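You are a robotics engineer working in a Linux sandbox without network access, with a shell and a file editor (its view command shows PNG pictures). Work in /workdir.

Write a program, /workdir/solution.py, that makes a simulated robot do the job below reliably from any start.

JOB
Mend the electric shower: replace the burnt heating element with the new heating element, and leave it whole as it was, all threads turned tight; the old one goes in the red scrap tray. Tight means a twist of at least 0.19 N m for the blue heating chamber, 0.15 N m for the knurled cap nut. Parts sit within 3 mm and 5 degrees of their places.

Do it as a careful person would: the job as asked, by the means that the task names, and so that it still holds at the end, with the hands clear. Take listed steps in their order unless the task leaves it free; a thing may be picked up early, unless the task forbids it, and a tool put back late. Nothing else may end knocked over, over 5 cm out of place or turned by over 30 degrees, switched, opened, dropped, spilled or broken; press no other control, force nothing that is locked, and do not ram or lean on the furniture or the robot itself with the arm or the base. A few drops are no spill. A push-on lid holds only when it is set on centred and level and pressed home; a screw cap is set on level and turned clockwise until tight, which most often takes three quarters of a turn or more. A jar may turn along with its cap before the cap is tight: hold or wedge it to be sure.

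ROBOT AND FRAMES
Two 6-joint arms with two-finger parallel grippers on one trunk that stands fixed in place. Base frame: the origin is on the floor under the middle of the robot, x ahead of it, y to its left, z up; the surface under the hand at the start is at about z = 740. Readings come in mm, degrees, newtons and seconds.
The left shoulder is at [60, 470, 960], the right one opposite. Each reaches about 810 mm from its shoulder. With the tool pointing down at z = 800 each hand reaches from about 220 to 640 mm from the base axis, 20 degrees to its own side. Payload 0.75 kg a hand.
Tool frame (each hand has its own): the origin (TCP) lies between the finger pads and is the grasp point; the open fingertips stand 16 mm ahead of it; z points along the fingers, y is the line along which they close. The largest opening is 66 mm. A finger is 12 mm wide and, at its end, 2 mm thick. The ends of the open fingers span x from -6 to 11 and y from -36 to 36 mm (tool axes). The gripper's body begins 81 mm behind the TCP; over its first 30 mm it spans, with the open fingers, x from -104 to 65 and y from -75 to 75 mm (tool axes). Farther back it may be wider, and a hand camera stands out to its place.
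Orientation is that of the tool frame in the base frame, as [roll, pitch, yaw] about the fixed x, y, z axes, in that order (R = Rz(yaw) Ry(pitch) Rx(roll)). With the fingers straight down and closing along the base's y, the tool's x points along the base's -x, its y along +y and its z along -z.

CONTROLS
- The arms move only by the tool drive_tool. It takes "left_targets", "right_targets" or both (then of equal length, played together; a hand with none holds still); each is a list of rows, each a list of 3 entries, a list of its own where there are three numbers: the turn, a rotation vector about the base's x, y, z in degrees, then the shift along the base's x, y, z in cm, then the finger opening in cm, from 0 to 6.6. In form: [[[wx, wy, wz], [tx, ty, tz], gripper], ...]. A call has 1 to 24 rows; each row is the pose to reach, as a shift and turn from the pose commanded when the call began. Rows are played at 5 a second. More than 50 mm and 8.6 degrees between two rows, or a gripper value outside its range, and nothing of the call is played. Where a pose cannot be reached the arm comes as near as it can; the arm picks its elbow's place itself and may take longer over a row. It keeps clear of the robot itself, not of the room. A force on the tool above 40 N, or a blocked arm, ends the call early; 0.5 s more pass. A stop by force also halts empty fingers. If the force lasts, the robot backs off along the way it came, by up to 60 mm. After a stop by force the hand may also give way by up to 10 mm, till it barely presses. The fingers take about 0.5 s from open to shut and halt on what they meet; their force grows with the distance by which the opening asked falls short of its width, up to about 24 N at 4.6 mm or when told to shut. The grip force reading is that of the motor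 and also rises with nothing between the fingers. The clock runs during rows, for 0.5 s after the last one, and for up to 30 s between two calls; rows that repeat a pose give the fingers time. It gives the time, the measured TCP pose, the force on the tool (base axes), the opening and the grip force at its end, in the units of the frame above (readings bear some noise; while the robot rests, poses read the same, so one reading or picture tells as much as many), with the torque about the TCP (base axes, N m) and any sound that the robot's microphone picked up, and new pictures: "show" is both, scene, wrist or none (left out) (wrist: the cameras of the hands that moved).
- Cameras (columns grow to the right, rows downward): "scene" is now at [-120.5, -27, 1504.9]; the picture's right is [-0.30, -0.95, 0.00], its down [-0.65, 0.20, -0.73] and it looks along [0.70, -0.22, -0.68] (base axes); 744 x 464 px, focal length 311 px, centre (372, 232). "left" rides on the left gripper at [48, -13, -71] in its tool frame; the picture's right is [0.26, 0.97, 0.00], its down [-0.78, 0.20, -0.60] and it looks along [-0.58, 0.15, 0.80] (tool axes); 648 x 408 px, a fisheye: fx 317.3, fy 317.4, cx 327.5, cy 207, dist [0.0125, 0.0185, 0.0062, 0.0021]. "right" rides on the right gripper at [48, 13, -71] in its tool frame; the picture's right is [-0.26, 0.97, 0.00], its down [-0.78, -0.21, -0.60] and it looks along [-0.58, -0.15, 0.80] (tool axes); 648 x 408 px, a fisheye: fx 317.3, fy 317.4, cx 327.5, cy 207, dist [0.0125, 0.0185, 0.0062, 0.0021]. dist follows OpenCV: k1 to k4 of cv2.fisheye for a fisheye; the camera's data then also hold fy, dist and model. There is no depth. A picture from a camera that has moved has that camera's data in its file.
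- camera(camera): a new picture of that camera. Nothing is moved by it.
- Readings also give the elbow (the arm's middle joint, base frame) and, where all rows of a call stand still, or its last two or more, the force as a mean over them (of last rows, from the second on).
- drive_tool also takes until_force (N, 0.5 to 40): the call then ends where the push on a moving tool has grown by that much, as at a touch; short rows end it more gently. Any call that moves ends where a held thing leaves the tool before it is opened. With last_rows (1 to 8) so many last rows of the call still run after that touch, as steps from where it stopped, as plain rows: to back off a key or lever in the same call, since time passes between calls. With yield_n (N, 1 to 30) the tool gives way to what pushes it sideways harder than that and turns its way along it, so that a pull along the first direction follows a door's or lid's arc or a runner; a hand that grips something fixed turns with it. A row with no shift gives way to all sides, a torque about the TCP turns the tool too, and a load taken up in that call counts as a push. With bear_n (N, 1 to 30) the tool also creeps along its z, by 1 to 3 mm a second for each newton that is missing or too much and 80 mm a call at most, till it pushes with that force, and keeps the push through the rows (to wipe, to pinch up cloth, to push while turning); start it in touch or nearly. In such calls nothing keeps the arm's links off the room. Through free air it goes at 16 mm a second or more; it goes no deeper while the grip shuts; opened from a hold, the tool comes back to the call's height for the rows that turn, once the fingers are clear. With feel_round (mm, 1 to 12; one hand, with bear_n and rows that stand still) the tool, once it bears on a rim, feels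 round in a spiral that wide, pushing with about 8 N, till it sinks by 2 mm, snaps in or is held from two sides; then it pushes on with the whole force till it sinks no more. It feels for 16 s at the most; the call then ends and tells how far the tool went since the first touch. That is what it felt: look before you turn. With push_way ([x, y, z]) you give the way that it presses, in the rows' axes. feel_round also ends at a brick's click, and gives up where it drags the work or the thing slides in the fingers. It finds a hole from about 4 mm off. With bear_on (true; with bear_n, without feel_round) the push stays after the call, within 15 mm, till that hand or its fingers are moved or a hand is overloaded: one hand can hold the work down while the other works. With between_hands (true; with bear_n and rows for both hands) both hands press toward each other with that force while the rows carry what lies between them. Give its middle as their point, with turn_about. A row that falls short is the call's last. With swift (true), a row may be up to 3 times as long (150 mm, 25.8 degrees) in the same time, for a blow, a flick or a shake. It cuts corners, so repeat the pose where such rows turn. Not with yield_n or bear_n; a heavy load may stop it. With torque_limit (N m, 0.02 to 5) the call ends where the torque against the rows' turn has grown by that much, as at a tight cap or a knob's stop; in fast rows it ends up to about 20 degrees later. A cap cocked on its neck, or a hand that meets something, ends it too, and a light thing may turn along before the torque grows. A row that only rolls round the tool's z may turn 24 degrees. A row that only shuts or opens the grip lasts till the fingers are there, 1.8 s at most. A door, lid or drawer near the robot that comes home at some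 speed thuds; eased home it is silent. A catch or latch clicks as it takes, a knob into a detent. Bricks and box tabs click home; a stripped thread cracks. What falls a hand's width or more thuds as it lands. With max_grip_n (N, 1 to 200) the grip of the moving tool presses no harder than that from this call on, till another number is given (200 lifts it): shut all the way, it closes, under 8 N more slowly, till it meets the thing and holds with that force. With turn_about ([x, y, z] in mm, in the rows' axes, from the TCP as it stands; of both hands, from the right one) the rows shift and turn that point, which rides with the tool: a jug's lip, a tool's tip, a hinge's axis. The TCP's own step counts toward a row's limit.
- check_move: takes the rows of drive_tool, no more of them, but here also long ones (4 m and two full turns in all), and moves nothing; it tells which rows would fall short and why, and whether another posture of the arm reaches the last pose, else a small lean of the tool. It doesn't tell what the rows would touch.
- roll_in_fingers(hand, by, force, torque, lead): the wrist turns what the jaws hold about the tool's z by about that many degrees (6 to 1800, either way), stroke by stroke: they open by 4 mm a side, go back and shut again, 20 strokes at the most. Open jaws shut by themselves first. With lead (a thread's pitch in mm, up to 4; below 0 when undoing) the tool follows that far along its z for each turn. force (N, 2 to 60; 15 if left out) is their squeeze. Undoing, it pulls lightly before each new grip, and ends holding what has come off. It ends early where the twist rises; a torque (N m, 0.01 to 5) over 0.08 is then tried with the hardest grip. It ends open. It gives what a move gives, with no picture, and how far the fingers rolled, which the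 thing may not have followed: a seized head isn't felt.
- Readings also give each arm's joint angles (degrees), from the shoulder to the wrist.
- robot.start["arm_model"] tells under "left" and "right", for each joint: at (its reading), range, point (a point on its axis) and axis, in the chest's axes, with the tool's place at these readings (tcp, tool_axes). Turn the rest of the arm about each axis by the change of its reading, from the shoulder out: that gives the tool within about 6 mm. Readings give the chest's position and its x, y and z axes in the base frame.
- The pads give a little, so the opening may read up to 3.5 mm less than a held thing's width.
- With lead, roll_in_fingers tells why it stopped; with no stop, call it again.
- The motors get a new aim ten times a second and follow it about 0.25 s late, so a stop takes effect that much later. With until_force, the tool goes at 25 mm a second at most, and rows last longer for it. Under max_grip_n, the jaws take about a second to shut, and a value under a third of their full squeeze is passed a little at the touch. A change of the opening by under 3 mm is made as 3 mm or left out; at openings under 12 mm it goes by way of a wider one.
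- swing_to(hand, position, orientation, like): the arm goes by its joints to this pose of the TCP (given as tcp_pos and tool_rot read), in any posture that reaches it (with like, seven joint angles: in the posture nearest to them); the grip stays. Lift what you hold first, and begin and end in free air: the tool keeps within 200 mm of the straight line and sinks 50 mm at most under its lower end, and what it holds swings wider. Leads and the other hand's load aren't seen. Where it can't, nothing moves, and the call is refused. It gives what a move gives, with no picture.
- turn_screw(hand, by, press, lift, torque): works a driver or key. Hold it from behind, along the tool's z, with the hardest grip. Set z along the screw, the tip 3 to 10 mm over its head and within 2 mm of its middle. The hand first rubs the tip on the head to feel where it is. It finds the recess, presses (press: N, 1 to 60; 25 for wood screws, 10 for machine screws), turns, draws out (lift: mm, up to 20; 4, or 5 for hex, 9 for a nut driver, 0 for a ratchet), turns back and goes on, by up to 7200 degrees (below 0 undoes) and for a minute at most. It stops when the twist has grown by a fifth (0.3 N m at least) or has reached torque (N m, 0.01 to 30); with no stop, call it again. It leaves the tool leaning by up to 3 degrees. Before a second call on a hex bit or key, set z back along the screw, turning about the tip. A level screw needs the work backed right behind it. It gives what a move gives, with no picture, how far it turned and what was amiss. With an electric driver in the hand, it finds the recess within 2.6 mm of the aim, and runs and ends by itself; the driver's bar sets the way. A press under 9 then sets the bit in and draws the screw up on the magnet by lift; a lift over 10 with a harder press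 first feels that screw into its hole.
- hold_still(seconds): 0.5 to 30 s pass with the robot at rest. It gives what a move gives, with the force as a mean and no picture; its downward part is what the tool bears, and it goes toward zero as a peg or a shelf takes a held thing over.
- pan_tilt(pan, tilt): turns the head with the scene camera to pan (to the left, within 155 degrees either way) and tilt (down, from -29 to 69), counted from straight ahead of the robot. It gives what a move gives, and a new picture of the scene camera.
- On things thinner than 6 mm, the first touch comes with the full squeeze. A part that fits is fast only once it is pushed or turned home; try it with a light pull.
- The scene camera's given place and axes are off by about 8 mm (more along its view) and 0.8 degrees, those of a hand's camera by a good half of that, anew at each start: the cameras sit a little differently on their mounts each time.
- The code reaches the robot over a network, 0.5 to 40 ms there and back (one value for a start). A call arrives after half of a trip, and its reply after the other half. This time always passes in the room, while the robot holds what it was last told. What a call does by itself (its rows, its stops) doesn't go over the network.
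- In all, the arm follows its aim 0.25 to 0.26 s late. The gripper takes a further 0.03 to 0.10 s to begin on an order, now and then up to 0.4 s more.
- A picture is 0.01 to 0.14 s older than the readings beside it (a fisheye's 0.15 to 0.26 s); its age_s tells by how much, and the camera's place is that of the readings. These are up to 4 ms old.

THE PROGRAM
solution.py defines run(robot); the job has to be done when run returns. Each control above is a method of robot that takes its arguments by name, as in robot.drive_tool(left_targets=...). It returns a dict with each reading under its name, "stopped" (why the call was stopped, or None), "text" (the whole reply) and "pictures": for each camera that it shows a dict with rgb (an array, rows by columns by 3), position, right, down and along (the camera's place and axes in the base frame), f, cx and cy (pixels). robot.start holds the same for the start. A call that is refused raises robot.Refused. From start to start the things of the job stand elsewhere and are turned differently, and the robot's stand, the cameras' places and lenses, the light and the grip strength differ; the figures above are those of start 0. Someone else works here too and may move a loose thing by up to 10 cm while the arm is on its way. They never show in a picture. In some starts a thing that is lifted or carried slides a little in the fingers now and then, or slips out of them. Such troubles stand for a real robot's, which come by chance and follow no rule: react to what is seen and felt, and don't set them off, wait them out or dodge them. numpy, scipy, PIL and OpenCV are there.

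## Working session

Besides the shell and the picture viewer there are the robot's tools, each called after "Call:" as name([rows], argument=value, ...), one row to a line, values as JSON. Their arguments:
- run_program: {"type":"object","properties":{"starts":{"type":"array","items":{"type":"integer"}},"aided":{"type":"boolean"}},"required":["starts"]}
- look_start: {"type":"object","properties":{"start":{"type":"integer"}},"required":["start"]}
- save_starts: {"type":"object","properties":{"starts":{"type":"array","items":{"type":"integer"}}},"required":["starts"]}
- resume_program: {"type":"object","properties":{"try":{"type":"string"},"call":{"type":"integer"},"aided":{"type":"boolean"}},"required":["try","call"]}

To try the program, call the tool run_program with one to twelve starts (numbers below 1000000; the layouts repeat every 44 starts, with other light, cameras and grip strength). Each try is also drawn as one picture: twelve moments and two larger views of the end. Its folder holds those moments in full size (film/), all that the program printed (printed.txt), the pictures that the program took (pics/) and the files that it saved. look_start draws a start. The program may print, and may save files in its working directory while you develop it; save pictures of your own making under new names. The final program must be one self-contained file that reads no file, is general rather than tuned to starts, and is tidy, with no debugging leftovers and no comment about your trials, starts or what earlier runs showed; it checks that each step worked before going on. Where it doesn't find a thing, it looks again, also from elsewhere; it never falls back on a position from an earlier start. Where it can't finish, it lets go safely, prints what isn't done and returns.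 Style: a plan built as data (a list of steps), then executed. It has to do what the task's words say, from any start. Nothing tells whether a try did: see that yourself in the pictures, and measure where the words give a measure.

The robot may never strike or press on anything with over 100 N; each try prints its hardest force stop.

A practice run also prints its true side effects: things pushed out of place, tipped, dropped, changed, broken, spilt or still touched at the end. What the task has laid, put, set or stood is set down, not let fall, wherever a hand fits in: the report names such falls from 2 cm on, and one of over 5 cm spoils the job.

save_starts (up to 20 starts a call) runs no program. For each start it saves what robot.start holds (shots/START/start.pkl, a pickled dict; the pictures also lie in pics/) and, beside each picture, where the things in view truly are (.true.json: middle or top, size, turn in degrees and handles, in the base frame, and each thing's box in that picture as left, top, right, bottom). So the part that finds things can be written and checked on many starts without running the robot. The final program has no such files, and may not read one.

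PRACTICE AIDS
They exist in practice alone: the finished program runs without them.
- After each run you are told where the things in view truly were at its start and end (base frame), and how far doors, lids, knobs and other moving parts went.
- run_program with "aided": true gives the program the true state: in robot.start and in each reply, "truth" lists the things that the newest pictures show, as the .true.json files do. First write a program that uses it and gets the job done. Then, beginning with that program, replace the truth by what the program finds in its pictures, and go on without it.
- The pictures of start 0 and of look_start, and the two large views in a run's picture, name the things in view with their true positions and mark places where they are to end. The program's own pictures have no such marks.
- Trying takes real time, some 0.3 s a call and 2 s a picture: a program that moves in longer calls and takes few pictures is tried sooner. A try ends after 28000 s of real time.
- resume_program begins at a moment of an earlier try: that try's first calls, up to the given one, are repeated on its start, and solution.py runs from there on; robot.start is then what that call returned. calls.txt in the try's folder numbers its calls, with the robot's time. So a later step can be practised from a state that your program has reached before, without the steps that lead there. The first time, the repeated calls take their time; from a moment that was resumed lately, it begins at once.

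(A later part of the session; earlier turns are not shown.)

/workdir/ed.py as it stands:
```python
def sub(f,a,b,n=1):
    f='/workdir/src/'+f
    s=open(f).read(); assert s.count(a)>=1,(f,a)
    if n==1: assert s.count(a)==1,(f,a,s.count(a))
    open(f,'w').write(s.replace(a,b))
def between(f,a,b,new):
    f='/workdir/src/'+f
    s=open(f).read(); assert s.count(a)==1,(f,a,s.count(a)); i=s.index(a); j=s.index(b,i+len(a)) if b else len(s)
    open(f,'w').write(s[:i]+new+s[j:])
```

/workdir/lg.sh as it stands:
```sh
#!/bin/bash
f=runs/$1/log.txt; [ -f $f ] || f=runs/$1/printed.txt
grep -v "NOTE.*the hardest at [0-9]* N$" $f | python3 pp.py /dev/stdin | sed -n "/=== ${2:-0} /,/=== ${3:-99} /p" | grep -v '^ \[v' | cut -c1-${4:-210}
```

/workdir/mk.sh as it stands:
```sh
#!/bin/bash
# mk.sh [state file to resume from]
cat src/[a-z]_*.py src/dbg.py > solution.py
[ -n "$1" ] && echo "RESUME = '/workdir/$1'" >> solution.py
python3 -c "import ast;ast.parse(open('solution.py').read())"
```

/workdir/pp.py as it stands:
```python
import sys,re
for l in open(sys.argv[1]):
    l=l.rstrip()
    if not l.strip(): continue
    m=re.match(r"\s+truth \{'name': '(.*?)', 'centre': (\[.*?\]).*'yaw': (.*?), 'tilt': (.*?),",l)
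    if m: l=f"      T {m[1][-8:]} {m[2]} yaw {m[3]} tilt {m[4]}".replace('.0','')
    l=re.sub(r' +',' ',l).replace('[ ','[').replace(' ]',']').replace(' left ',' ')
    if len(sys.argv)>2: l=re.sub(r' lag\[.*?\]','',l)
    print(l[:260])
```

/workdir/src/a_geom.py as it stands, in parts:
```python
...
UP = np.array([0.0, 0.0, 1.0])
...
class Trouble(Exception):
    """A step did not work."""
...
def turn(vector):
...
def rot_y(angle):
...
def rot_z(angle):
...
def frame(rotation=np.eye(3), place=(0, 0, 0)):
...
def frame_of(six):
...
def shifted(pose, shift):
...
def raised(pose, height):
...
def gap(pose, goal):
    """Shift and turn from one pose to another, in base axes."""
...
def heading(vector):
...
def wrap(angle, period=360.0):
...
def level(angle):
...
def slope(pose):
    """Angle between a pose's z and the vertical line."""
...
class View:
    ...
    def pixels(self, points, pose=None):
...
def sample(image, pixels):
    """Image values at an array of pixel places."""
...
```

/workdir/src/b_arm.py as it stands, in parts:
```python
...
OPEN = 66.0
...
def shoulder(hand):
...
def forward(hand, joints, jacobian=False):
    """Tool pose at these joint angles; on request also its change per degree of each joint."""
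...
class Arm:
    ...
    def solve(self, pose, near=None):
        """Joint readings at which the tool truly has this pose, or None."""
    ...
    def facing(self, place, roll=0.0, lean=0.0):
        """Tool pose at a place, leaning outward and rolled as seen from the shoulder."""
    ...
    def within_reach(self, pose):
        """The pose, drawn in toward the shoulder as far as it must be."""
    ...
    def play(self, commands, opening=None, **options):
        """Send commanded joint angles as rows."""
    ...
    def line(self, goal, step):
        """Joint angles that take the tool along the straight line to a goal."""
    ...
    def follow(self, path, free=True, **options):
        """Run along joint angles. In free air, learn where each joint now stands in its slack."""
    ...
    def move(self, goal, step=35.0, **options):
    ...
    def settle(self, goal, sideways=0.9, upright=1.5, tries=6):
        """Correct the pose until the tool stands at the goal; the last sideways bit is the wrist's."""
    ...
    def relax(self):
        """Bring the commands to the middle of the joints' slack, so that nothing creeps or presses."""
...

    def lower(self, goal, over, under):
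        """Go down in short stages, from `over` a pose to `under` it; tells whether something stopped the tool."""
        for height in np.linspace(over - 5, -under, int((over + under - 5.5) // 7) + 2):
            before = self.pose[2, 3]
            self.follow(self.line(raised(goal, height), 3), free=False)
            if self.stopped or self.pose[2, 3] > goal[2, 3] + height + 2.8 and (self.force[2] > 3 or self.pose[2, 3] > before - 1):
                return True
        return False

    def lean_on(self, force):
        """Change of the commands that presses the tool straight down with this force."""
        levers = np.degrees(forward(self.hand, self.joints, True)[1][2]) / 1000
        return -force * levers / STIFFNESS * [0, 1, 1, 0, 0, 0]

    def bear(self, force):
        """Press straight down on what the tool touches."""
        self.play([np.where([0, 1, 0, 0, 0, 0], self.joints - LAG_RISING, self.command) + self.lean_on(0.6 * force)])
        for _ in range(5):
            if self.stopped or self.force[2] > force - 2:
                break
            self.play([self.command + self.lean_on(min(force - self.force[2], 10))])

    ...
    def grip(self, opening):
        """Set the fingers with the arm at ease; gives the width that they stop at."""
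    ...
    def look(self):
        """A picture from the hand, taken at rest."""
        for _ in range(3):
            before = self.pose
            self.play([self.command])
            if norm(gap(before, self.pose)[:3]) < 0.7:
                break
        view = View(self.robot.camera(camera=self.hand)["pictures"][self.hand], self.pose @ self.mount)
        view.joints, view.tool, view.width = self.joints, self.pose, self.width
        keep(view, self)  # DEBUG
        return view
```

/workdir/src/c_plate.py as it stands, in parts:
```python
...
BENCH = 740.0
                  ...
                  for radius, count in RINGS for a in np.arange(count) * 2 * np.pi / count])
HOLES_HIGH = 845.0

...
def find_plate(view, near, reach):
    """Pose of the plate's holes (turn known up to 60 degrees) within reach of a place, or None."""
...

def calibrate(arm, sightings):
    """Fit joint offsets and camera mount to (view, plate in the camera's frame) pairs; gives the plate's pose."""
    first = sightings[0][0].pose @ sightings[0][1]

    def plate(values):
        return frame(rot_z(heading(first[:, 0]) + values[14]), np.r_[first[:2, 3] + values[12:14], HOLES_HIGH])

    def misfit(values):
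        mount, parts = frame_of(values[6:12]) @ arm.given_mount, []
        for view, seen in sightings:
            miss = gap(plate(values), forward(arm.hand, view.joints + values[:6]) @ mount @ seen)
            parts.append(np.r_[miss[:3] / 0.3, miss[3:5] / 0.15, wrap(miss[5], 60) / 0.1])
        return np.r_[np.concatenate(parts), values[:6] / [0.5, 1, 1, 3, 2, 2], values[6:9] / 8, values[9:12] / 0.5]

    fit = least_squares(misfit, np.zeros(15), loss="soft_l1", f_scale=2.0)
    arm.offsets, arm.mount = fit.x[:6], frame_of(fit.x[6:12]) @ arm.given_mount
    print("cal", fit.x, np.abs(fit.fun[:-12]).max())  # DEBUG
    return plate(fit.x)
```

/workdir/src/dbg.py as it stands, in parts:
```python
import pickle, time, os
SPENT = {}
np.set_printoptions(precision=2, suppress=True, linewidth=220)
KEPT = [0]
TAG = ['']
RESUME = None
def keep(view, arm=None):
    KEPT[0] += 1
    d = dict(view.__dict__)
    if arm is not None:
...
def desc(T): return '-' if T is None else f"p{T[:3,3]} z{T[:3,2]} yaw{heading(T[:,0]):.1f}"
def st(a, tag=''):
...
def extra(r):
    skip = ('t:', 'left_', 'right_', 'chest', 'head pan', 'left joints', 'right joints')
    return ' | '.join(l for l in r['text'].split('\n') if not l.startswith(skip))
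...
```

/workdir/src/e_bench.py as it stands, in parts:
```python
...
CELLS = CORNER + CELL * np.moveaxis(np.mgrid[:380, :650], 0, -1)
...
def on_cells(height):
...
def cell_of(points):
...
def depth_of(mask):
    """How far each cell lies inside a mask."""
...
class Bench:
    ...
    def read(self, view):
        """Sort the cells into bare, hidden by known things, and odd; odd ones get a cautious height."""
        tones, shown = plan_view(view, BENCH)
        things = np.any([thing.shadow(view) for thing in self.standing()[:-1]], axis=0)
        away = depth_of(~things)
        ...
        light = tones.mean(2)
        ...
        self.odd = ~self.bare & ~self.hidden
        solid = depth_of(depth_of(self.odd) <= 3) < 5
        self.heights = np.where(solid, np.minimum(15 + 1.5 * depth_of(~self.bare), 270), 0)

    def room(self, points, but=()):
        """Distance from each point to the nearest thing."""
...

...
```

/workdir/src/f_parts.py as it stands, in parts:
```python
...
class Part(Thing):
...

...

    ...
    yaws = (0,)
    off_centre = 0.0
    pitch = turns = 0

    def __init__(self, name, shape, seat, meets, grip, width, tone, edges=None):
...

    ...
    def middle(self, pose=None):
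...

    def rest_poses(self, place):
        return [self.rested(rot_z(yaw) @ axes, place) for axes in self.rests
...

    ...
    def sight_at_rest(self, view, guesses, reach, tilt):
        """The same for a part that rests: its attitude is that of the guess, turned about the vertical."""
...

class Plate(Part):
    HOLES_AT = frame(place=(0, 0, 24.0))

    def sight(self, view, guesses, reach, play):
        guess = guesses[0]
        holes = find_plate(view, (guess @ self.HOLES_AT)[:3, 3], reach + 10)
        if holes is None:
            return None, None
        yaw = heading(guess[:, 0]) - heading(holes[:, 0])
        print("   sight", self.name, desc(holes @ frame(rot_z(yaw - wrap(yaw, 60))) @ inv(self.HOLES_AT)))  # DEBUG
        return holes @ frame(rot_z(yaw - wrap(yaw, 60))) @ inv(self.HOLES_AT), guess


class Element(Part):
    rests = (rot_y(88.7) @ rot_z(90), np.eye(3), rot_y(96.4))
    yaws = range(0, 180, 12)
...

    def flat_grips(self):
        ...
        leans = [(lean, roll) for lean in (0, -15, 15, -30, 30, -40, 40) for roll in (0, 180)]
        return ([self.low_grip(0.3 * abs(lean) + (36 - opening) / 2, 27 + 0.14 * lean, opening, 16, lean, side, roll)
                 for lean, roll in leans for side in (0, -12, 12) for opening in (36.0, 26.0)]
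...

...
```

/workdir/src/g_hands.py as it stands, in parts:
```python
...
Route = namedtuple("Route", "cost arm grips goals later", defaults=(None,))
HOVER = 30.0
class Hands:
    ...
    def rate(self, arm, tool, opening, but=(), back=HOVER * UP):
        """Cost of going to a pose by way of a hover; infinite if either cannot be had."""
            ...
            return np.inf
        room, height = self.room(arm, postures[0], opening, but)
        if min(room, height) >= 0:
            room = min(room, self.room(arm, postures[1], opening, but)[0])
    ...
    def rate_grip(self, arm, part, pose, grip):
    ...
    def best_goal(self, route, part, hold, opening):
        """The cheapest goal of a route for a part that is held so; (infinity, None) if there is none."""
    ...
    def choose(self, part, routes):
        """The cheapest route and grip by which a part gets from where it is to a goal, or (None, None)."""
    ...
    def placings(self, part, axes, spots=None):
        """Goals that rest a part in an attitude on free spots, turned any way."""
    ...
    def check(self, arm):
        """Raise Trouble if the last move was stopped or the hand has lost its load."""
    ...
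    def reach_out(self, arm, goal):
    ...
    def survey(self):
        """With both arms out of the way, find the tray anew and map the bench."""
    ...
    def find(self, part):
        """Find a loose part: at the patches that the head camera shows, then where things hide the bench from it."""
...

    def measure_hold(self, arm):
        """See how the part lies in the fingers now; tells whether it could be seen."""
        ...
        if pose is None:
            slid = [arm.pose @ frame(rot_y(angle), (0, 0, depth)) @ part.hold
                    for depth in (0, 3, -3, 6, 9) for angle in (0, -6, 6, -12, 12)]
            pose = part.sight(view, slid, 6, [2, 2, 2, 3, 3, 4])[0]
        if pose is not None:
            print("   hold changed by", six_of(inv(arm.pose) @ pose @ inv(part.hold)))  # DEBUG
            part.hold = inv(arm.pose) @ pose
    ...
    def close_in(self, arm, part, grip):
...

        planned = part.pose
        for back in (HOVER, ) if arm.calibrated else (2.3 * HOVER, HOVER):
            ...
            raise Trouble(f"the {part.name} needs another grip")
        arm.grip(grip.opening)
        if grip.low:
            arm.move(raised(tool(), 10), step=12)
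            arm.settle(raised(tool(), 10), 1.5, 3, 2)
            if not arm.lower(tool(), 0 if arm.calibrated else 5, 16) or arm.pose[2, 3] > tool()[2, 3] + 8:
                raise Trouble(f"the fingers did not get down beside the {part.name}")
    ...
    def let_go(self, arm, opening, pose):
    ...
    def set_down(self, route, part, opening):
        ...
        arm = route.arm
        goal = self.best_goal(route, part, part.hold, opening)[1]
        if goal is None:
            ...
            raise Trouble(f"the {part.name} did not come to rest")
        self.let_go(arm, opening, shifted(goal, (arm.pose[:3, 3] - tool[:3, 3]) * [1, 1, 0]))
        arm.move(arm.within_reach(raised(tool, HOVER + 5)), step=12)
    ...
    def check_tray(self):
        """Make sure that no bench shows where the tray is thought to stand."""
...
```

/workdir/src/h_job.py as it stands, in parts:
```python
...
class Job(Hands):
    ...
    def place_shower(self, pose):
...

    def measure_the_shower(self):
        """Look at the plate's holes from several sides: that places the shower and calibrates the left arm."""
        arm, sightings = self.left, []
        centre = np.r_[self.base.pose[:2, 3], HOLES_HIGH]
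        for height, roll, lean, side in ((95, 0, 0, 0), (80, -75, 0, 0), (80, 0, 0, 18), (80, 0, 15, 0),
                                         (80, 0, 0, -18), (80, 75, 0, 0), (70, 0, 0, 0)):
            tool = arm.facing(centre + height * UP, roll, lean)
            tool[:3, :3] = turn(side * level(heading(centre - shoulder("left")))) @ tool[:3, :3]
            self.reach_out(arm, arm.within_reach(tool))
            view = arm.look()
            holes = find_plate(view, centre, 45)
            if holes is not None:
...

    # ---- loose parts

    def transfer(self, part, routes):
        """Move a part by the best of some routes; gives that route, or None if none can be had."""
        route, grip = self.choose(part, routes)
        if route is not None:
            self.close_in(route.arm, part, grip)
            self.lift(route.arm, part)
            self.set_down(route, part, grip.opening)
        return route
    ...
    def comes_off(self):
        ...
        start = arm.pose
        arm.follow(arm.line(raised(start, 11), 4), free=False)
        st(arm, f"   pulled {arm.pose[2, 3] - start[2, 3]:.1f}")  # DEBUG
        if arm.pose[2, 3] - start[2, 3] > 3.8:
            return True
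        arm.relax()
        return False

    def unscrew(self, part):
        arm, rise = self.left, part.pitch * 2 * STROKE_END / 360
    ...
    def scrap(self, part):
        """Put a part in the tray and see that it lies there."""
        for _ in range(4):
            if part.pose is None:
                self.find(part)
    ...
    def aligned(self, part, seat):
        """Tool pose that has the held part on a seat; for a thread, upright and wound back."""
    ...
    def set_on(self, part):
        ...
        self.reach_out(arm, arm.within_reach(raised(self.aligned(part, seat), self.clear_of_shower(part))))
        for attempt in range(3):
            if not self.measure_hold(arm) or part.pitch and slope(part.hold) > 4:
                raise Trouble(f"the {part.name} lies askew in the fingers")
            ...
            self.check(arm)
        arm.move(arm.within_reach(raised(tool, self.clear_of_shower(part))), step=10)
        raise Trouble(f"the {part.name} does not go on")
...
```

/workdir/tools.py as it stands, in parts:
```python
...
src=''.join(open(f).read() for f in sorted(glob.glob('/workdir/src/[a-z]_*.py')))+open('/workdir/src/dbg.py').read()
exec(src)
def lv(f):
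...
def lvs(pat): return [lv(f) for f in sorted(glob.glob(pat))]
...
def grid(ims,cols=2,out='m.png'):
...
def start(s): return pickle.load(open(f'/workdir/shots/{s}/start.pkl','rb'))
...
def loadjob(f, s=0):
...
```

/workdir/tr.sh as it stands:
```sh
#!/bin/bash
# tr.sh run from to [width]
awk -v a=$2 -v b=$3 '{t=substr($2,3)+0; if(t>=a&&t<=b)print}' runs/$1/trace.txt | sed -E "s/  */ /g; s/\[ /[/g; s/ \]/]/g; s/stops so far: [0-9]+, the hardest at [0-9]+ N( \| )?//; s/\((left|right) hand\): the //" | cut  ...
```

View /workdir/m.png

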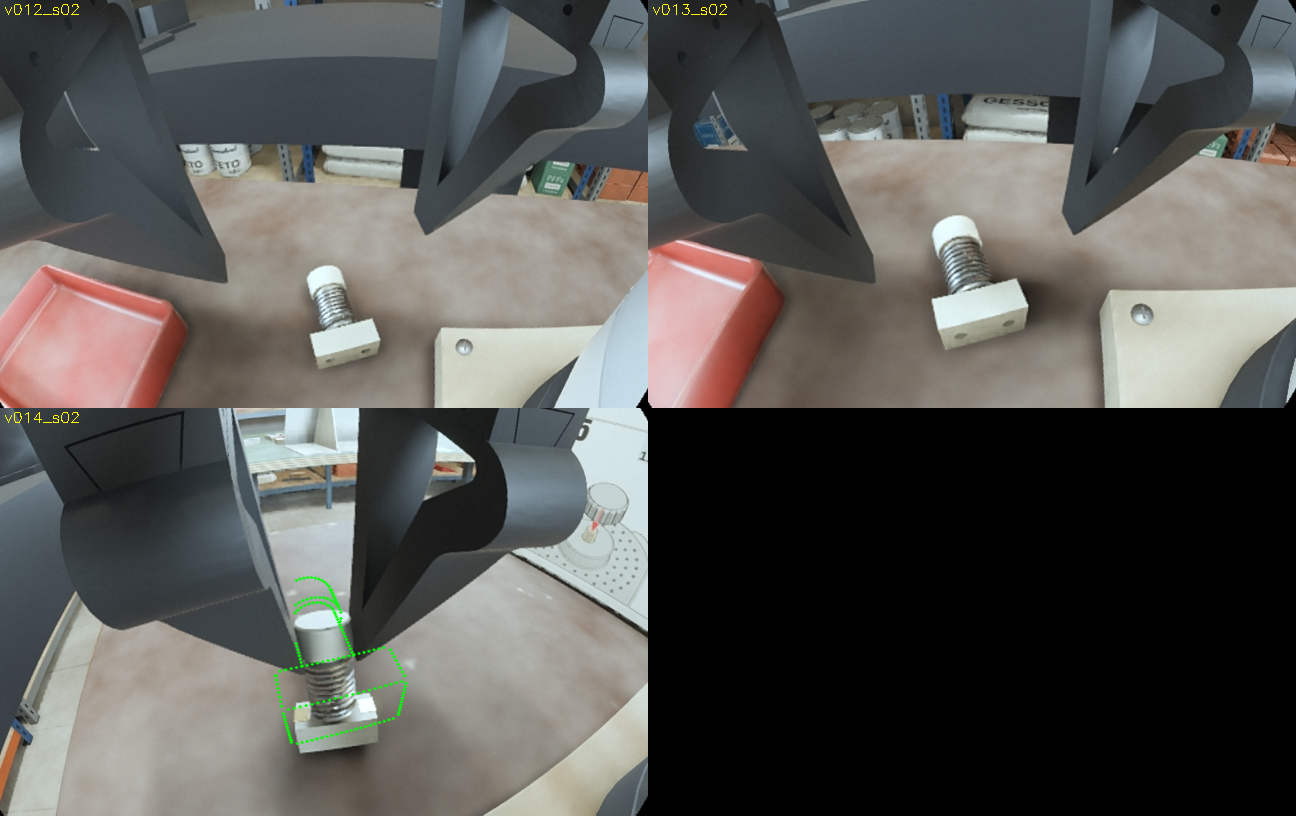

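```bash
cd /workdir && ./tr.sh 018_start2 346 366 200; ./tr.sh 018_start2 391 403 200; ./lg.sh 018_start2 11 12 170 | head -24
```

```text
#208 t=346.9 l n2 p[479.18 203.6 867.45] z[0. 0. -1.] j[32.5 33.8 77.5 2.5 68.4 35.2] lag[-0.11 0.59 0.71 -0.01 0.27 -0.46] F[-1.7 1.5 0.2] T[0.03 0.08 -0.02] w16.4 
#209 t=348.9 l n6 {'until_force': 10} p[477.71 204.98 839.01] z[-0. 0.01 -1.] j[32.5 36. 79.3 2.3 64.8 35.8] lag[-0.3 0.51 0.43 0.4 0.06 -0.3] F[0. 0. 4.1] T[-0.03 0.06 0.01] w16.4 
#210 t=349.8 l n2 p[479.23 201.26 843.77] z[0. 0.01 -1.] j[32.9 36. 78.3 1.9 65.5 36.2] lag[0.12 2.2 0.18 -0.02 0.31 0.07] F[1.2 -1.4 -2.7] T[-0.06 -0.03 0.03] w16.4 
#211 t=350.7 l n2 p[479.4 201.18 844.14] z[0. 0.01 -1.] j[32.9 36. 78.3 1.9 65.5 36.2] lag[-0.12 1.97 0.67 0.62 -0.41 -0.43] F[0. -0.3 -1.5] T[-0.08 -0.03 0.03] w16.4 
#212 t=351.6 l n2 p[479.72 202.83 844.96] z[0.01 0.02 -1.] j[32.9 35.9 78.2 1.4 65.8 36.4] lag[-0.12 1.92 0.6 0.14 -0.14 -0.22] F[1.3 0. -1.4] T[-0.07 -0.02 0.] w16.4 
#213 t=353.1 l n5 p[481.98 204.49 838.5] z[0.01 0. -1.] j[32.3 36.2 79. 2.1 64.1 35.7] lag[-0.15 -0.12 -0.42 -0.18 0.74 -0.04] F[-0.7 1.7 14.4] T[0.12 0.23 -0.01] w16.4 
#214 t=354.3 l n3 p[478.29 203.48 846.81] z[0. 0.01 -1.] j[32.7 35.4 78.8 2.1 65.6 36.1] lag[-0.12 2. 0.97 -0.16 -0.28 -0.] F[1.7 -0.4 -2.1] T[-0.04 -0.09 -0.01] w16.4 
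#215 t=355.0 l n1 p[478.4 203.38 847.1] z[0. 0.01 -1.] j[32.7 35.3 78.8 2.1 65.6 36.1] lag[-0.11 1.97 0.69 -0.16 -0.16 -0.22] F[0.4 -0.4 -1.7] T[-0.03 -0.07 -0.04] w16.4 
#217 t=355.9 l n2 p[480.09 204.51 846.99] z[0.05 0. -1.] j[33. 33.9 81.5 0.6 61.8 37.5] lag[-0.3 1.99 -0.02 0.25 0.3 -0.5] F[2.8 -1.2 -0.5] T[0.03 0.09 -0.01] w16.4 
#218 t=357.4 l n2 {'until_force': 10} p[478.85 203.7 842.2] z[0.06 0.01 -1.] j[33.3 34.2 82.1 0.1 61. 38.2] lag[0.02 0.2 0.28 -0.22 0.06 0.15] F[-1.6 1.3 0.4] T[-0.05 -0.04 0.02] w16.4 
#219 t=358.3 l n2 p[478.44 204.03 840.61] z[0.05 0.01 -1.] j[33.3 34.4 82. 0.1 61. 38.2] lag[-0.13 0.5 -0.07 0.25 0.61 -0.19] F[-2. 1.8 0.] T[-0.01 -0.08 -0.01] w16.4 
#220 t=359.2 l n2 p[479.08 202.7 840.74] z[0.06 0.01 -1.] j[33.4 34.4 81.9 0.2 60.8 38.1] lag[-0.06 0.54 -0.15 -0.13 0.46 0.14] F[-0.8 1.8 0.5] T[0.09 0.06 -0.01] w16.4 
#221 t=360.6 l n4 p[480.75 201.79 836.74] z[0.06 -0. -1.] j[33.2 34.9 81.9 0.5 59.9 37.6] lag[0.22 0.01 -0.35 -0.16 0.46 -0.1] F[-2.6 1.7 7.9] T[0.15 0.2 -0.01] w16.4 
#222 t=362.8 l n3 {'bear_n': 8, 'feel_round': 3} p[481.88 202.19 830.72] z[0.06 -0.01 -1.] j[33.1 35.4 82.2 0.6 58.9 37.5] lag[0. 0. 0. 0. 0. 0.] F[-2.2 1. 5.6] T[0.02 0.02 -0.02] w16.4 the left tool 
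#223 t=363.5 l n1 p[481.62 202.37 830.59] z[0.06 -0. -1.] j[33.1 35.4 82.3 0.6 58.9 37.5] lag[-0. -0.74 -0.54 0.02 0.03 -0.] F[1.9 -1.7 8.4] T[0.04 0.05 0.02] w16.4 
#224 t=364.2 l n1 p[481.14 202.43 829.64] z[0.06 -0. -1.] j[33.1 35.5 82.4 0.6 58.8 37.5] lag[0.02 -1.42 -0.79 0. -0.11 0.01] F[1.1 -0.7 13.9] T[-0.04 -0.18 -0.01] w16.4 heard: snap
#225 t=364.9 l n1 p[479.62 202.62 829.34] z[0.06 -0. -1.] j[33.2 35.5 82.4 0.5 59.1 37.5] lag[0.12 -2.13 -1.14 -0.05 0.22 0.02] F[-2.6 1.8 22.7] T[0.08 -0.05 0.03] w16.4 
#226 t=365.6 l n1 p[479.12 202.56 829.73] z[0.05 0. -1.] j[33.2 35.4 82.4 0.5 59.3 37.5] lag[0.07 1.12 0.29 0.03 0.27 -0.04] F[-0.2 -0.5 -13.3] T[-0.14 -0.17 0.01] w16.4 
#246 t=393.1 l n10 {'until_force': 10} p[475.75 202.28 849.75] z[-0.01 0. -1.] j[32.7 35. 78.9 2.8 66.2 159.6] lag[0.07 0.14 0.22 0.43 0.56 -0.68] F[0.9 0.6 0.5] T[0.03 0.1 0.05] w54.8 
#247 t=394.0 l n2 p[477.17 202.08 848.34] z[-0. 0. -1.] j[32.7 35.2 78.9 2.6 65.7 160.1] lag[0.07 0.47 -0.07 0.26 0.46 -0.21] F[-1.5 0.1 0.1] T[0.03 0.09 0.01] w54.8 
#248 t=394.9 l n2 p[478.26 201.69 848.24] z[0. -0. -1.] j[32.7 35.2 78.9 2.5 65.3 160.1] lag[0.08 0.45 0.02 0.15 0.11 -0.2] F[-0.4 0.6 1.5] T[0.03 0.08 0.01] w54.8 
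#249 t=396.3 l n4 p[478.91 201.91 842.23] z[0.01 -0.01 -1.] j[32.6 35.6 79.4 2.6 64.1 160.5] lag[-0.02 -0.15 0.22 -0.1 -0.08 0.17] F[-1.6 0.7 9.9] T[0.2 0.04 -0.04] w54.6 
#250 t=397.6 l n4 p[479.38 201.58 841.98] z[0.01 -0. -1.] j[32.6 35.7 79.2 2.6 64.3 160.5] lag[-0.17 -0.33 0.5 -0.11 0.63 0.58] F[-9.8 7. 12.4] T[0.1 -0.12 0.03] w54.4 
#251 t=398.3 l n1 p[479.42 201.53 842.02] z[0.01 -0. -1.] j[32.6 35.8 79.1 2.6 64.3 160.5] lag[-0.17 0.11 0.33 -0.11 0.68 0.58] F[-6.8 4.7 12.3] T[0.22 0.05 0.03] w54.4 
#252 t=401.8 l n15 {'torque_limit': 0.15} p[479.81 202.3 839.25] z[0.01 -0. -1.] j[32.6 36.1 79.1 2.4 64.1 -159.3] lag[-0.21 0.11 0.35 -0.27 0.49 0.71] F[-5.1 4.8 6.5] T[-0.05 0.22 0.03] w54.4 
=== 11 screw on the cap nut: call 298 t=None cpu=10
 choose cap nut 17.0 ('left', 0, 'p[408.03 354.63 759.5] z[0. 0. -1.] yaw170.0', 54)
 sight cap nut [0.96] p[407.79 354.32 740.49] z[0. 0. 1.] yaw20.0
 gripped t=472.7 p[407.39 354.08 761.03] tilt[0.21 -0.12] F[-0.6 0.7 -0.4] T[-0.02 -0.05 0.02] w34.8
 T knurled cap nut [407.0, 348.0, 750.0] yaw 45.0 tilt 0
 sight cap nut [0.93] p[474.92 204.94 874.16] z[-0. 0. 1.] yaw156.1
 hold changed by [-0.25 -0.11 0.22 0.45 0.72 -0.]
 over [477.96 202.34 878.77] t=486.9 p[478.24 202.41 892.95] tilt[0.42 -0.22] F[3. -3. -0.6] T[0.03 0.05 0.02] w34.8
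 T knurled cap nut [475.0, 195.0, 882.0] yaw -179.0 tilt 1
 on 887.8 t=488.4 p[478.11 202.64 887.81] tilt[0.21 -0.1] F[-0.8 1.2 9.5] T[0.15 0.11 -0.04] w34.8
 T knurled cap nut [475.0, 195.0, 877.0] yaw -179.0 tilt 0
 stroke to -159.8 t=492.6 p[478.08 202.83 886.57] tilt[0.1 -0.44] F[0. -0.1 6.2] T[0.05 0.03 -0.01] w34.8
 T knurled cap nut [475.0, 195.0, 875.0] yaw -139.0 tilt 0
 pulled 2.1 t=493.9 p[476.68 203.29 888.68] tilt[-0.37 -0.08] F[7.2 -4.1 -16.4] T[-0.09 -0.14 0.06] w34.8
 T knurled cap nut [475.0, 195.0, 876.0] yaw -141.0 tilt 0
 stroke to -159.3 t=504.5 p[477. 202.83 884.32] tilt[-0.16 0.25] F[-1.6 1.6 -0.1] T[-0.23 -0.08 0.05] w34.8
 T knurled cap nut [475.0, 195.0, 874.0] yaw -100.0 tilt 0
 stroke to -159.4 t=513.9 p[477.59 202.8 882.84] tilt[-0.05 0.41] F[-0.3 1.3 -0.4] T[-0.2 -0.13 0.01] w33.8
 T knurled cap nut [475.0, 195.0, 873.0] yaw -59.0 tilt 0
 stroke to -159.3 t=522.7 p[478.39 202.37 881.68] tilt[0.06 0.33] F[-0.8 0.3 -2.6] T[-0.21 -0.11 0.02] w34.8
 T knurled cap nut [475.0, 195.0, 872.0] yaw -19.0 tilt 0
 stroke to -159.3 t=531.8 p[479.37 202.27 880.25] tilt[0.43 0.32] F[1.6 -1.3 -0.8] T[-0.19 0.03 0.06] w34.0
 T knurled cap nut [475.0, 195.0, 870.0] yaw 25.0 tilt 0
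 stroke to -159.3 t=541.1 p[479.04 202.46 879.12] tilt[0.3 0.52] F[2.4 -1.1 -2.] T[-0.28 -0.01 0.03] w34.0
```

```bash
cd /workdir && python3 - <<'E'
from ed import *
# logging to a file
sub('dbg.py',"SPENT = {}","""SPENT = {}
import builtins
def print(*a, file=None, **k):
    if file is not None: return builtins.print(*a, file=file, **k)
    s = ' '.join(str(x) for x in a)
    if OFFLINE or s.startswith(('trouble', 'not done')): builtins.print(s[:230 if OFFLINE else 110])
    if not OFFLINE: builtins.print(s, file=open('log.txt', 'a'))
OFFLINE = False""")
sub('dbg.py',"'left joints', 'right joints')","'left joints', 'right joints', 'stops so far')")
sub('../tools.py',"exec(src)","exec(src); OFFLINE=True")
sub('f_parts.py','27 + 0.14 * lean','27 + 0.14 * abs(lean)')
between('b_arm.py','    def lower(self','    def lean_on','''    def lower(self, goal, over, under):
        """Go down in short stages, from `over` a pose to `under` it; tells whether something stopped the tool."""
        for height in np.linspace(over - 3.5, -under, int((over + under - 4) // 5.5) + 2):
            before = self.pose[2, 3]
            self.follow(self.line(raised(goal, height), 3), free=False)
            short, stuck = self.pose[2, 3] - goal[2, 3] - height, self.pose[2, 3] > before - 1
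            if self.stopped or short > 1.8 and self.force[2] > 4.5 or short > 3 and stuck:
                return True
        return False

''')
between('h_job.py','        arm.follow(arm.line(raised(start, 11)','    def unscrew','''        arm.follow(arm.line(raised(start, 11), 4), free=False)
        st(arm, f"   pulled {arm.pose[2, 3] - start[2, 3]:.1f}")  # DEBUG
        if arm.pose[2, 3] - start[2, 3] + arm.force[2] > -2 and arm.pose[2, 3] - start[2, 3] > 3.5:
            return True
        arm.relax()
        return False

''')
# height map
between('e_bench.py','        solid = depth_of(depth_of(self.odd)','    def room(self','''        self.heights = self.heights_of(depth_of(depth_of(self.odd) <= 3) < 5, view.pose[:3, 3])

    def heights_of(self, solid, eye):
        """A thing on the bench is no taller than the patch that it hides from the camera allows."""
        def seen_at(height):
            return cell_of(eye[:2] + (CELLS - eye[:2]) * (eye[2] - BENCH) / (eye[2] - BENCH - height))

        rising = solid & np.any([self.bare[seen_at(-depth)] for depth in (10, 25, 50, 100, 170, 260, 380, 550)], axis=0)
        heights = 15.0 * rising
        for height in range(10, 261, 10):
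            rising = rising & solid[seen_at(height)]
            heights += 10 * rising
        return np.maximum(heights, ndimage.maximum_filter(heights, 13) - 80)

''')
# calibration on any resting part
between('c_plate.py','def calibrate(','\n\n\n' ,'''def calibrate(arm, sightings, resting, spread):
    """Fit joint offsets and camera mount to (view, a mark in the camera's frame) pairs.

    The mark's height and slope are those of `resting`; gives its fitted pose."""
    def mark(values):
        return frame(rot_z(values[14]) @ resting[:3, :3], resting[:3, 3] + np.r_[values[12:14], 0])

    def misfit(values):
        mount = frame_of(values[6:12]) @ arm.given_mount
        misses = [gap(mark(values), forward(arm.hand, view.joints + values[:6]) @ mount @ seen) / spread
                  for view, seen in sightings]
        return np.r_[np.ravel(misses), values[:6] / [0.5, 0.5, 0.5, 3, 2, 2], values[6:9] / 6, values[9:12] / 0.5]

    fit = least_squares(misfit, np.zeros(15), loss="soft_l1", f_scale=2.0)
    arm.offsets, arm.mount, arm.calibrated = fit.x[:6], frame_of(fit.x[6:12]) @ arm.given_mount, True
    print("cal", arm.hand, fit.x, np.abs(fit.fun[:-12]).reshape(-1, 6).max(0), len(sightings))  # DEBUG
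    return mark(fit.x)''')
sub('c_plate.py','HOLES_HIGH = 845.0','HOLES_HIGH = 845.0')
sub('f_parts.py','''    off_centre = 0.0
    pitch''','''    off_centre = 0.0
    mark, spread = frame(place=(0, 0, 20.0)), (0.7, 0.7, 1.2, 3, 3, 1.5)
    pitch''')
between('f_parts.py','class Plate(Part)','class Element','''class Plate(Part):
    mark, spread = frame(place=(0, 0, 24.0)), (0.3, 0.3, 0.3, 0.15, 0.15, 0.1)

    def sight(self, view, guesses, reach, play):
        """The plate is known by its holes, which repeat every 60 degrees."""
        guess = guesses[0]
        holes = find_plate(view, (guess @ self.mark)[:3, 3], reach + 10)
        if holes is None:
            return None, None
        yaw = heading(guess[:, 0]) - heading(holes[:, 0])
        print("   sight", self.name, desc(holes @ frame(rot_z(yaw - wrap(yaw, 60))) @ inv(self.mark)))  # DEBUG
        return holes @ frame(rot_z(yaw - wrap(yaw, 60))) @ inv(self.mark), guess


''')
sub('f_parts.py','''    def rest_poses(self''','''    def swung(self, yaw):
        """Its pose, turned about the vertical through its middle."""
        return frame(rot_z(yaw), self.middle() - rot_z(yaw) @ self.middle()) @ self.pose

    def rest_poses(self''')
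between('h_job.py','    def measure_the_shower','    # ---- loose parts','''    def measure_the_shower(self):
        """The plate's holes place the shower exactly and calibrate the left arm."""
        self.calibrate_on(self.left, self.plate)
        self.yaws[self.plate] = heading(self.plate.pose[:, 0])
        shift = (self.plate.pose[:3, 3] - self.base.pose[:3, 3]) * [1, 1, 0]
        print("shower at", desc(self.plate.pose), "shift", shift)  # DEBUG
        self.scene_shift += shift
        self.place_shower(shifted(self.base.pose, shift))
        self.survey()

''')
sub('g_hands.py','''    def measure_hold(self''','''    def calibrate_on(self, arm, part):
        """Look at a resting part from several sides, and fit the errors of the arm and its camera to that."""
        sightings, resting = [], part.pose @ part.mark
        for height, roll, lean, side in ((95, 0, 0, 0), (80, -75, 0, 0), (80, 0, 0, 18), (80, 0, 15, 0), (80, 0, 0, -18),
                                         (80, 75, 0, 0), (70, 0, 0, 0), (120, 0, 25, 0), (120, 50, 0, 0), (120, -50, 0, 0)):
            tool = arm.facing(resting[:3, 3] + height * UP, roll, lean)
            tool[:3, :3] = turn(side * level(heading(tool[:3, 3] - shoulder(arm.hand)))) @ tool[:3, :3]
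            tool = arm.within_reach(tool)
            if len(sightings) < 7 and self.rate(arm, tool, OPEN, back=0 * UP) < np.inf:
                self.reach_out(arm, tool)
                view = arm.look()
                pose = part.sight(view, [resting @ inv(part.mark)], 24 if sightings else 36, [3, 3, 7, 3, 3, 8])[0]
                if pose is not None:
                    sightings.append((view, inv(view.pose) @ pose @ part.mark))
                if pose is not None and len(sightings) == 1:
                    seen = gap(resting, pose @ part.mark)
                    resting = frame(rot_z(seen[5]) @ resting[:3, :3], resting[:3, 3] + seen[:3] * [1, 1, 0])
        if len(sightings) < 4:
            raise Trouble(f"the {part.name} cannot be made out")
        part.pose = calibrate(arm, sightings, resting, part.spread) @ inv(part.mark)

    def measure_hold(self''')
between('g_hands.py','            slid = [','        if pose is not None:\n            print("   hold','''            pads = np.array([2.5, 0, 7])
            slid = [raised(arm.pose @ frame(rot_y(angle), pads - rot_y(angle) @ pads) @ part.hold, -drop)
                    for drop in (0, -3, 3, 6, 9) for angle in range(-90, 91, 6) if drop == 0 or abs(angle) < 20]
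            pose = part.sight(view, slid, 6, [2, 2, 2, 3, 3, 4])[0]
''')
between('g_hands.py','        planned = part.pose','        arm.grip(grip.opening)\n','''        planned = part.middle()
        self.reach_out(arm, tool(HOVER))
        pose = part.sight_at_rest(arm.look(), [part.swung(yaw) for yaw in (0, -8, 8)[:len(part.yaws)]], 21, 1)
        if pose is None and not part.fitted:
            part.last_seen, part.pose = part.middle(), None
            raise Trouble(f"the {part.name} is not where it was")
        if pose is not None:
            part.pose = pose
        if norm(part.middle() - planned) > 4 and self.rate_grip(arm, part, part.pose, grip) == np.inf:
            raise Trouble(f"the {part.name} needs another grip")
''')
sub('g_hands.py','arm.lower(tool(), 0 if arm.calibrated else 5, 16)','arm.lower(tool(), 1, 14)')
between('g_hands.py','        goal = self.best_goal(route, part, part.hold, opening)[1]','        self.let_go(arm','''        for _ in range(3):
            goal = self.best_goal(route, part, part.hold, opening)[1]
            if goal is None:
                attitude = max(part.rests, key=lambda axes: abs(axes[2] @ (arm.pose @ part.hold)[2, :3]))
                route = Route(0, arm, (), self.placings(part, attitude))
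                goal = self.best_goal(route, part, part.hold, opening)[1]
            if goal is None:
                raise Trouble(f"there is no room for the {part.name}")
            self.reach_out(arm, raised(goal @ inv(part.hold), HOVER))
            if route.later == self.in_tray:
                self.check_tray()
            planned = part.hold
            self.measure_hold(arm)
            if arm.solve(raised(goal @ inv(part.hold), 12)) is None or norm(gap(planned, part.hold)[3:]) < 8:
                break
        tool = goal @ inv(part.hold)
        if arm.solve(tool) is None or arm.solve(raised(tool, 12)) is None:
            tool = goal @ inv(planned)
        arm.move(raised(tool, 12), step=12)
        self.check(arm)
        landed = arm.lower(tool, 1, 16)
        st(arm, f"   set down {tool[:3, 3]}")  # DEBUG
        if not landed or arm.pose[2, 3] > tool[2, 3] + 10 or arm.width < 6:
            self.check(arm)
            raise Trouble(f"the {part.name} did not come to rest")
''')
sub('g_hands.py','''        room, height = self.room(arm, postures[0], opening, but)
''','''        room, height = self.room(arm, postures[0], opening, but)
''')
sub('h_job.py','''        route, grip = self.choose(part, routes)
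        if route is not None:
            self.close_in''','''        route, grip = self.choose(part, routes)
        if route is not None and not route.arm.calibrated:
            self.calibrate_on(route.arm, part)
        elif route is not None:
            self.close_in''')
sub('h_job.py','''        for _ in range(5):
            if part.pose is None:
                self.find(part)
            from_above''','''        for _ in range(6):
            if part.pose is None:
                self.find(part)
            from_above''')
between('h_job.py','        for attempt in range(3):\n            if not self.measure_hold','        arm.move(arm.within_reach(raised(tool, self.clear','''        for _ in range(3):
            if not self.measure_hold(arm) or part.pitch and slope(part.hold) > 4:
                raise Trouble(f"the {part.name} lies askew in the fingers")
            tool = self.aligned(part, seat)
            arm.settle(shifted(tool, (arm.pose[2, 3] - tool[2, 3]) * UP), 1.5, 4, 3)
            arm.move(raised(tool, part.meets + 9), step=5, until_force=10)
            self.check(arm)
            arm.settle(raised(tool, part.meets + 3.5), 0.6, 2.2)
            st(arm, f"   over {tool[:3, 3]}")  # DEBUG
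            threaded = part.pitch * part.turns
            due = tool[2, 3] + threaded
            arm.lower(raised(tool, threaded), part.meets - threaded, 6)
            st(arm, f"   on {due:.1f}")  # DEBUG
            if arm.pose[2, 3] > due + 3.5:
                arm.play([arm.command] * 3, bear_n=8, feel_round=3)
                st(arm, f"   felt")  # DEBUG
            if arm.pose[2, 3] <= due + 3.5 and arm.width > 6:
                return tool
            arm.move(raised(tool, part.meets + 12), step=6)
            self.check(arm)
''')
sub('h_job.py','for _ in range(4):\n            if part.pose is None','for _ in range(5):\n            if part.pose is None')
E
cat > t3.py <<'E'
from tools import *
import time
ims=[]
for r in sys.argv[1:]:
    job=loadjob(f'runs/{r}/state_02.pkl'); v=lvs(f'runs/{r}/v*_s01.pkl')[-1]
    t=time.time(); job.bench.read(v); print(r,time.time()-t)
    b=job.bench
    im=sample(v.rgb,v.pixels(on_cells(BENCH)))[:,:,::-1].copy()
    h=cv2.applyColorMap(np.uint8(b.heights/275*255),cv2.COLORMAP_JET)
    im=np.where((b.heights>0)[...,None],im//2+h//2,im); im[b.bare]=im[b.bare]//2+np.array([60,60,60],np.uint8)
    im[b.hidden]=im[b.hidden]//2
    ims.append(im[::-1,::-1].copy())
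grid(ims,2)
E
./mk.sh; python3 t3.py 018_start{0,2,4,6,13,17}
```

```text
018_start0 0.1681218147277832
018_start2 0.10198116302490234
018_start4 0.10500717163085938
018_start6 0.1002194881439209
018_start13 0.09981489181518555
018_start17 0.1625041961669922
```

View /workdir/m.png

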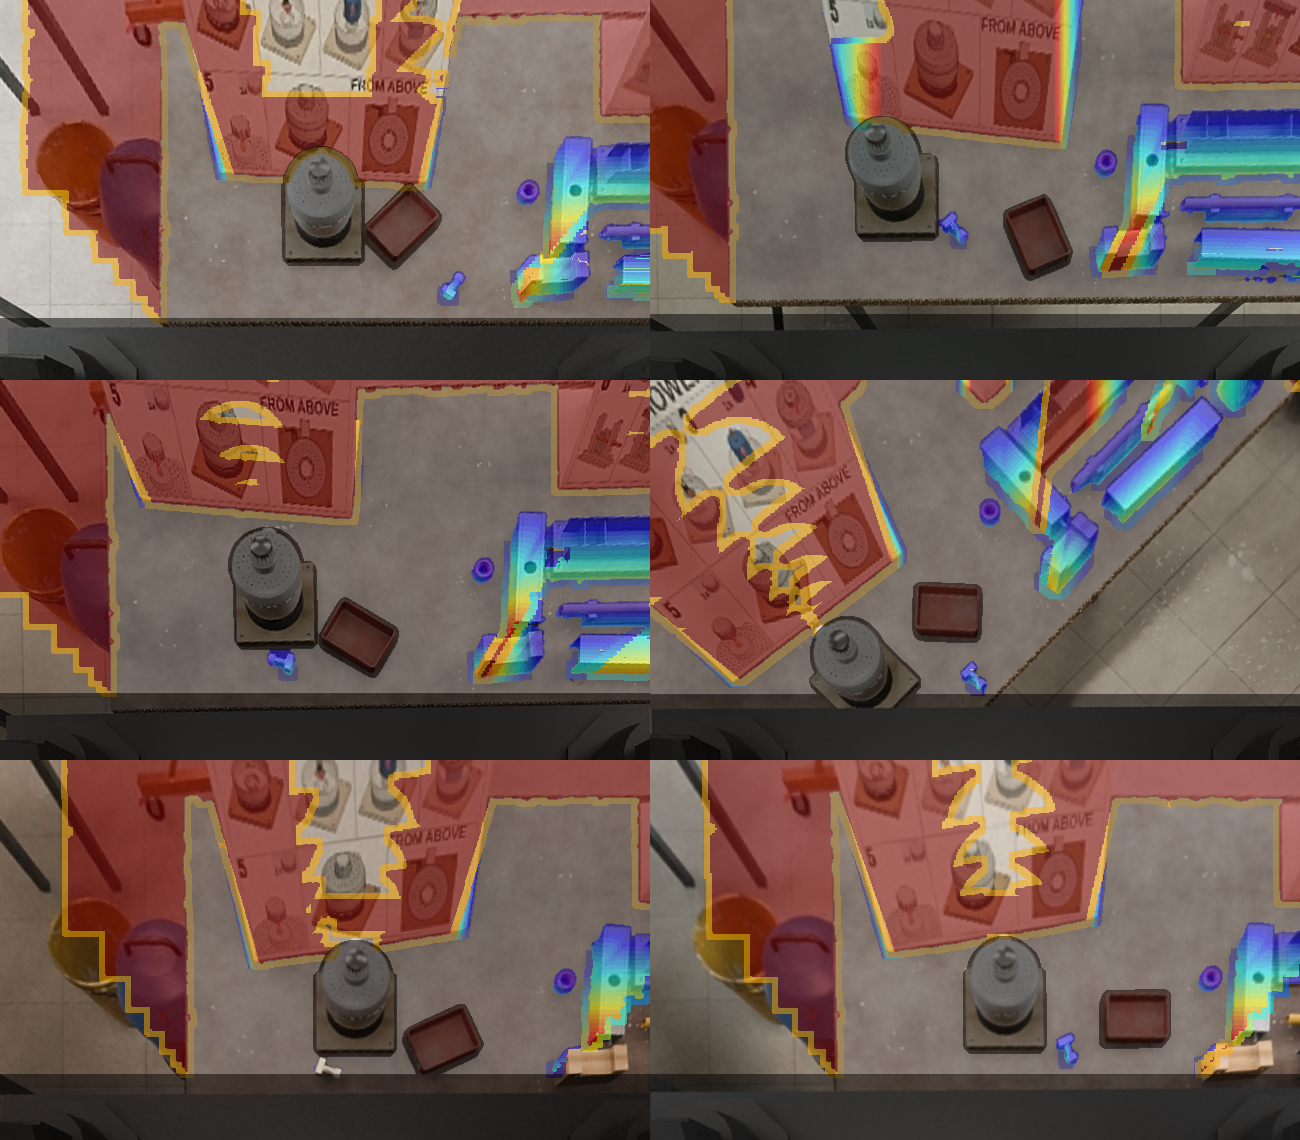

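```bash
cd /workdir && python3 - <<'E'
from ed import *
sub('e_bench.py','''        self.heights = self.heights_of(depth_of(depth_of(self.odd) <= 3) < 5, view.pose[:3, 3])

    def heights_of(self, solid, eye):''','''        self.heights = self.heights_of(depth_of(depth_of(self.odd) <= 3) < 5, self.bare | things, view.pose[:3, 3])

    def heights_of(self, solid, bench, eye):''')
sub('e_bench.py','''np.any([self.bare[seen_at(-depth)] for depth in (10, 25, 50, 100, 170, 260, 380, 550)], axis=0)
        heights = 15.0 * rising''','''np.any([bench[seen_at(-depth)] for depth in np.geomspace(10, 1000, 20)], axis=0)
        heights = 15.0 * rising''')
sub('e_bench.py','''        return np.maximum(heights, ndimage.maximum_filter(heights, 13) - 80)''','''        least = solid * np.minimum(15 + 1.5 * depth_of(~self.bare), 55)
        return np.max([heights, least, ndimage.maximum_filter(heights, 13) - 80], axis=0)''')
E
./mk.sh
```

```text
(no output)
```

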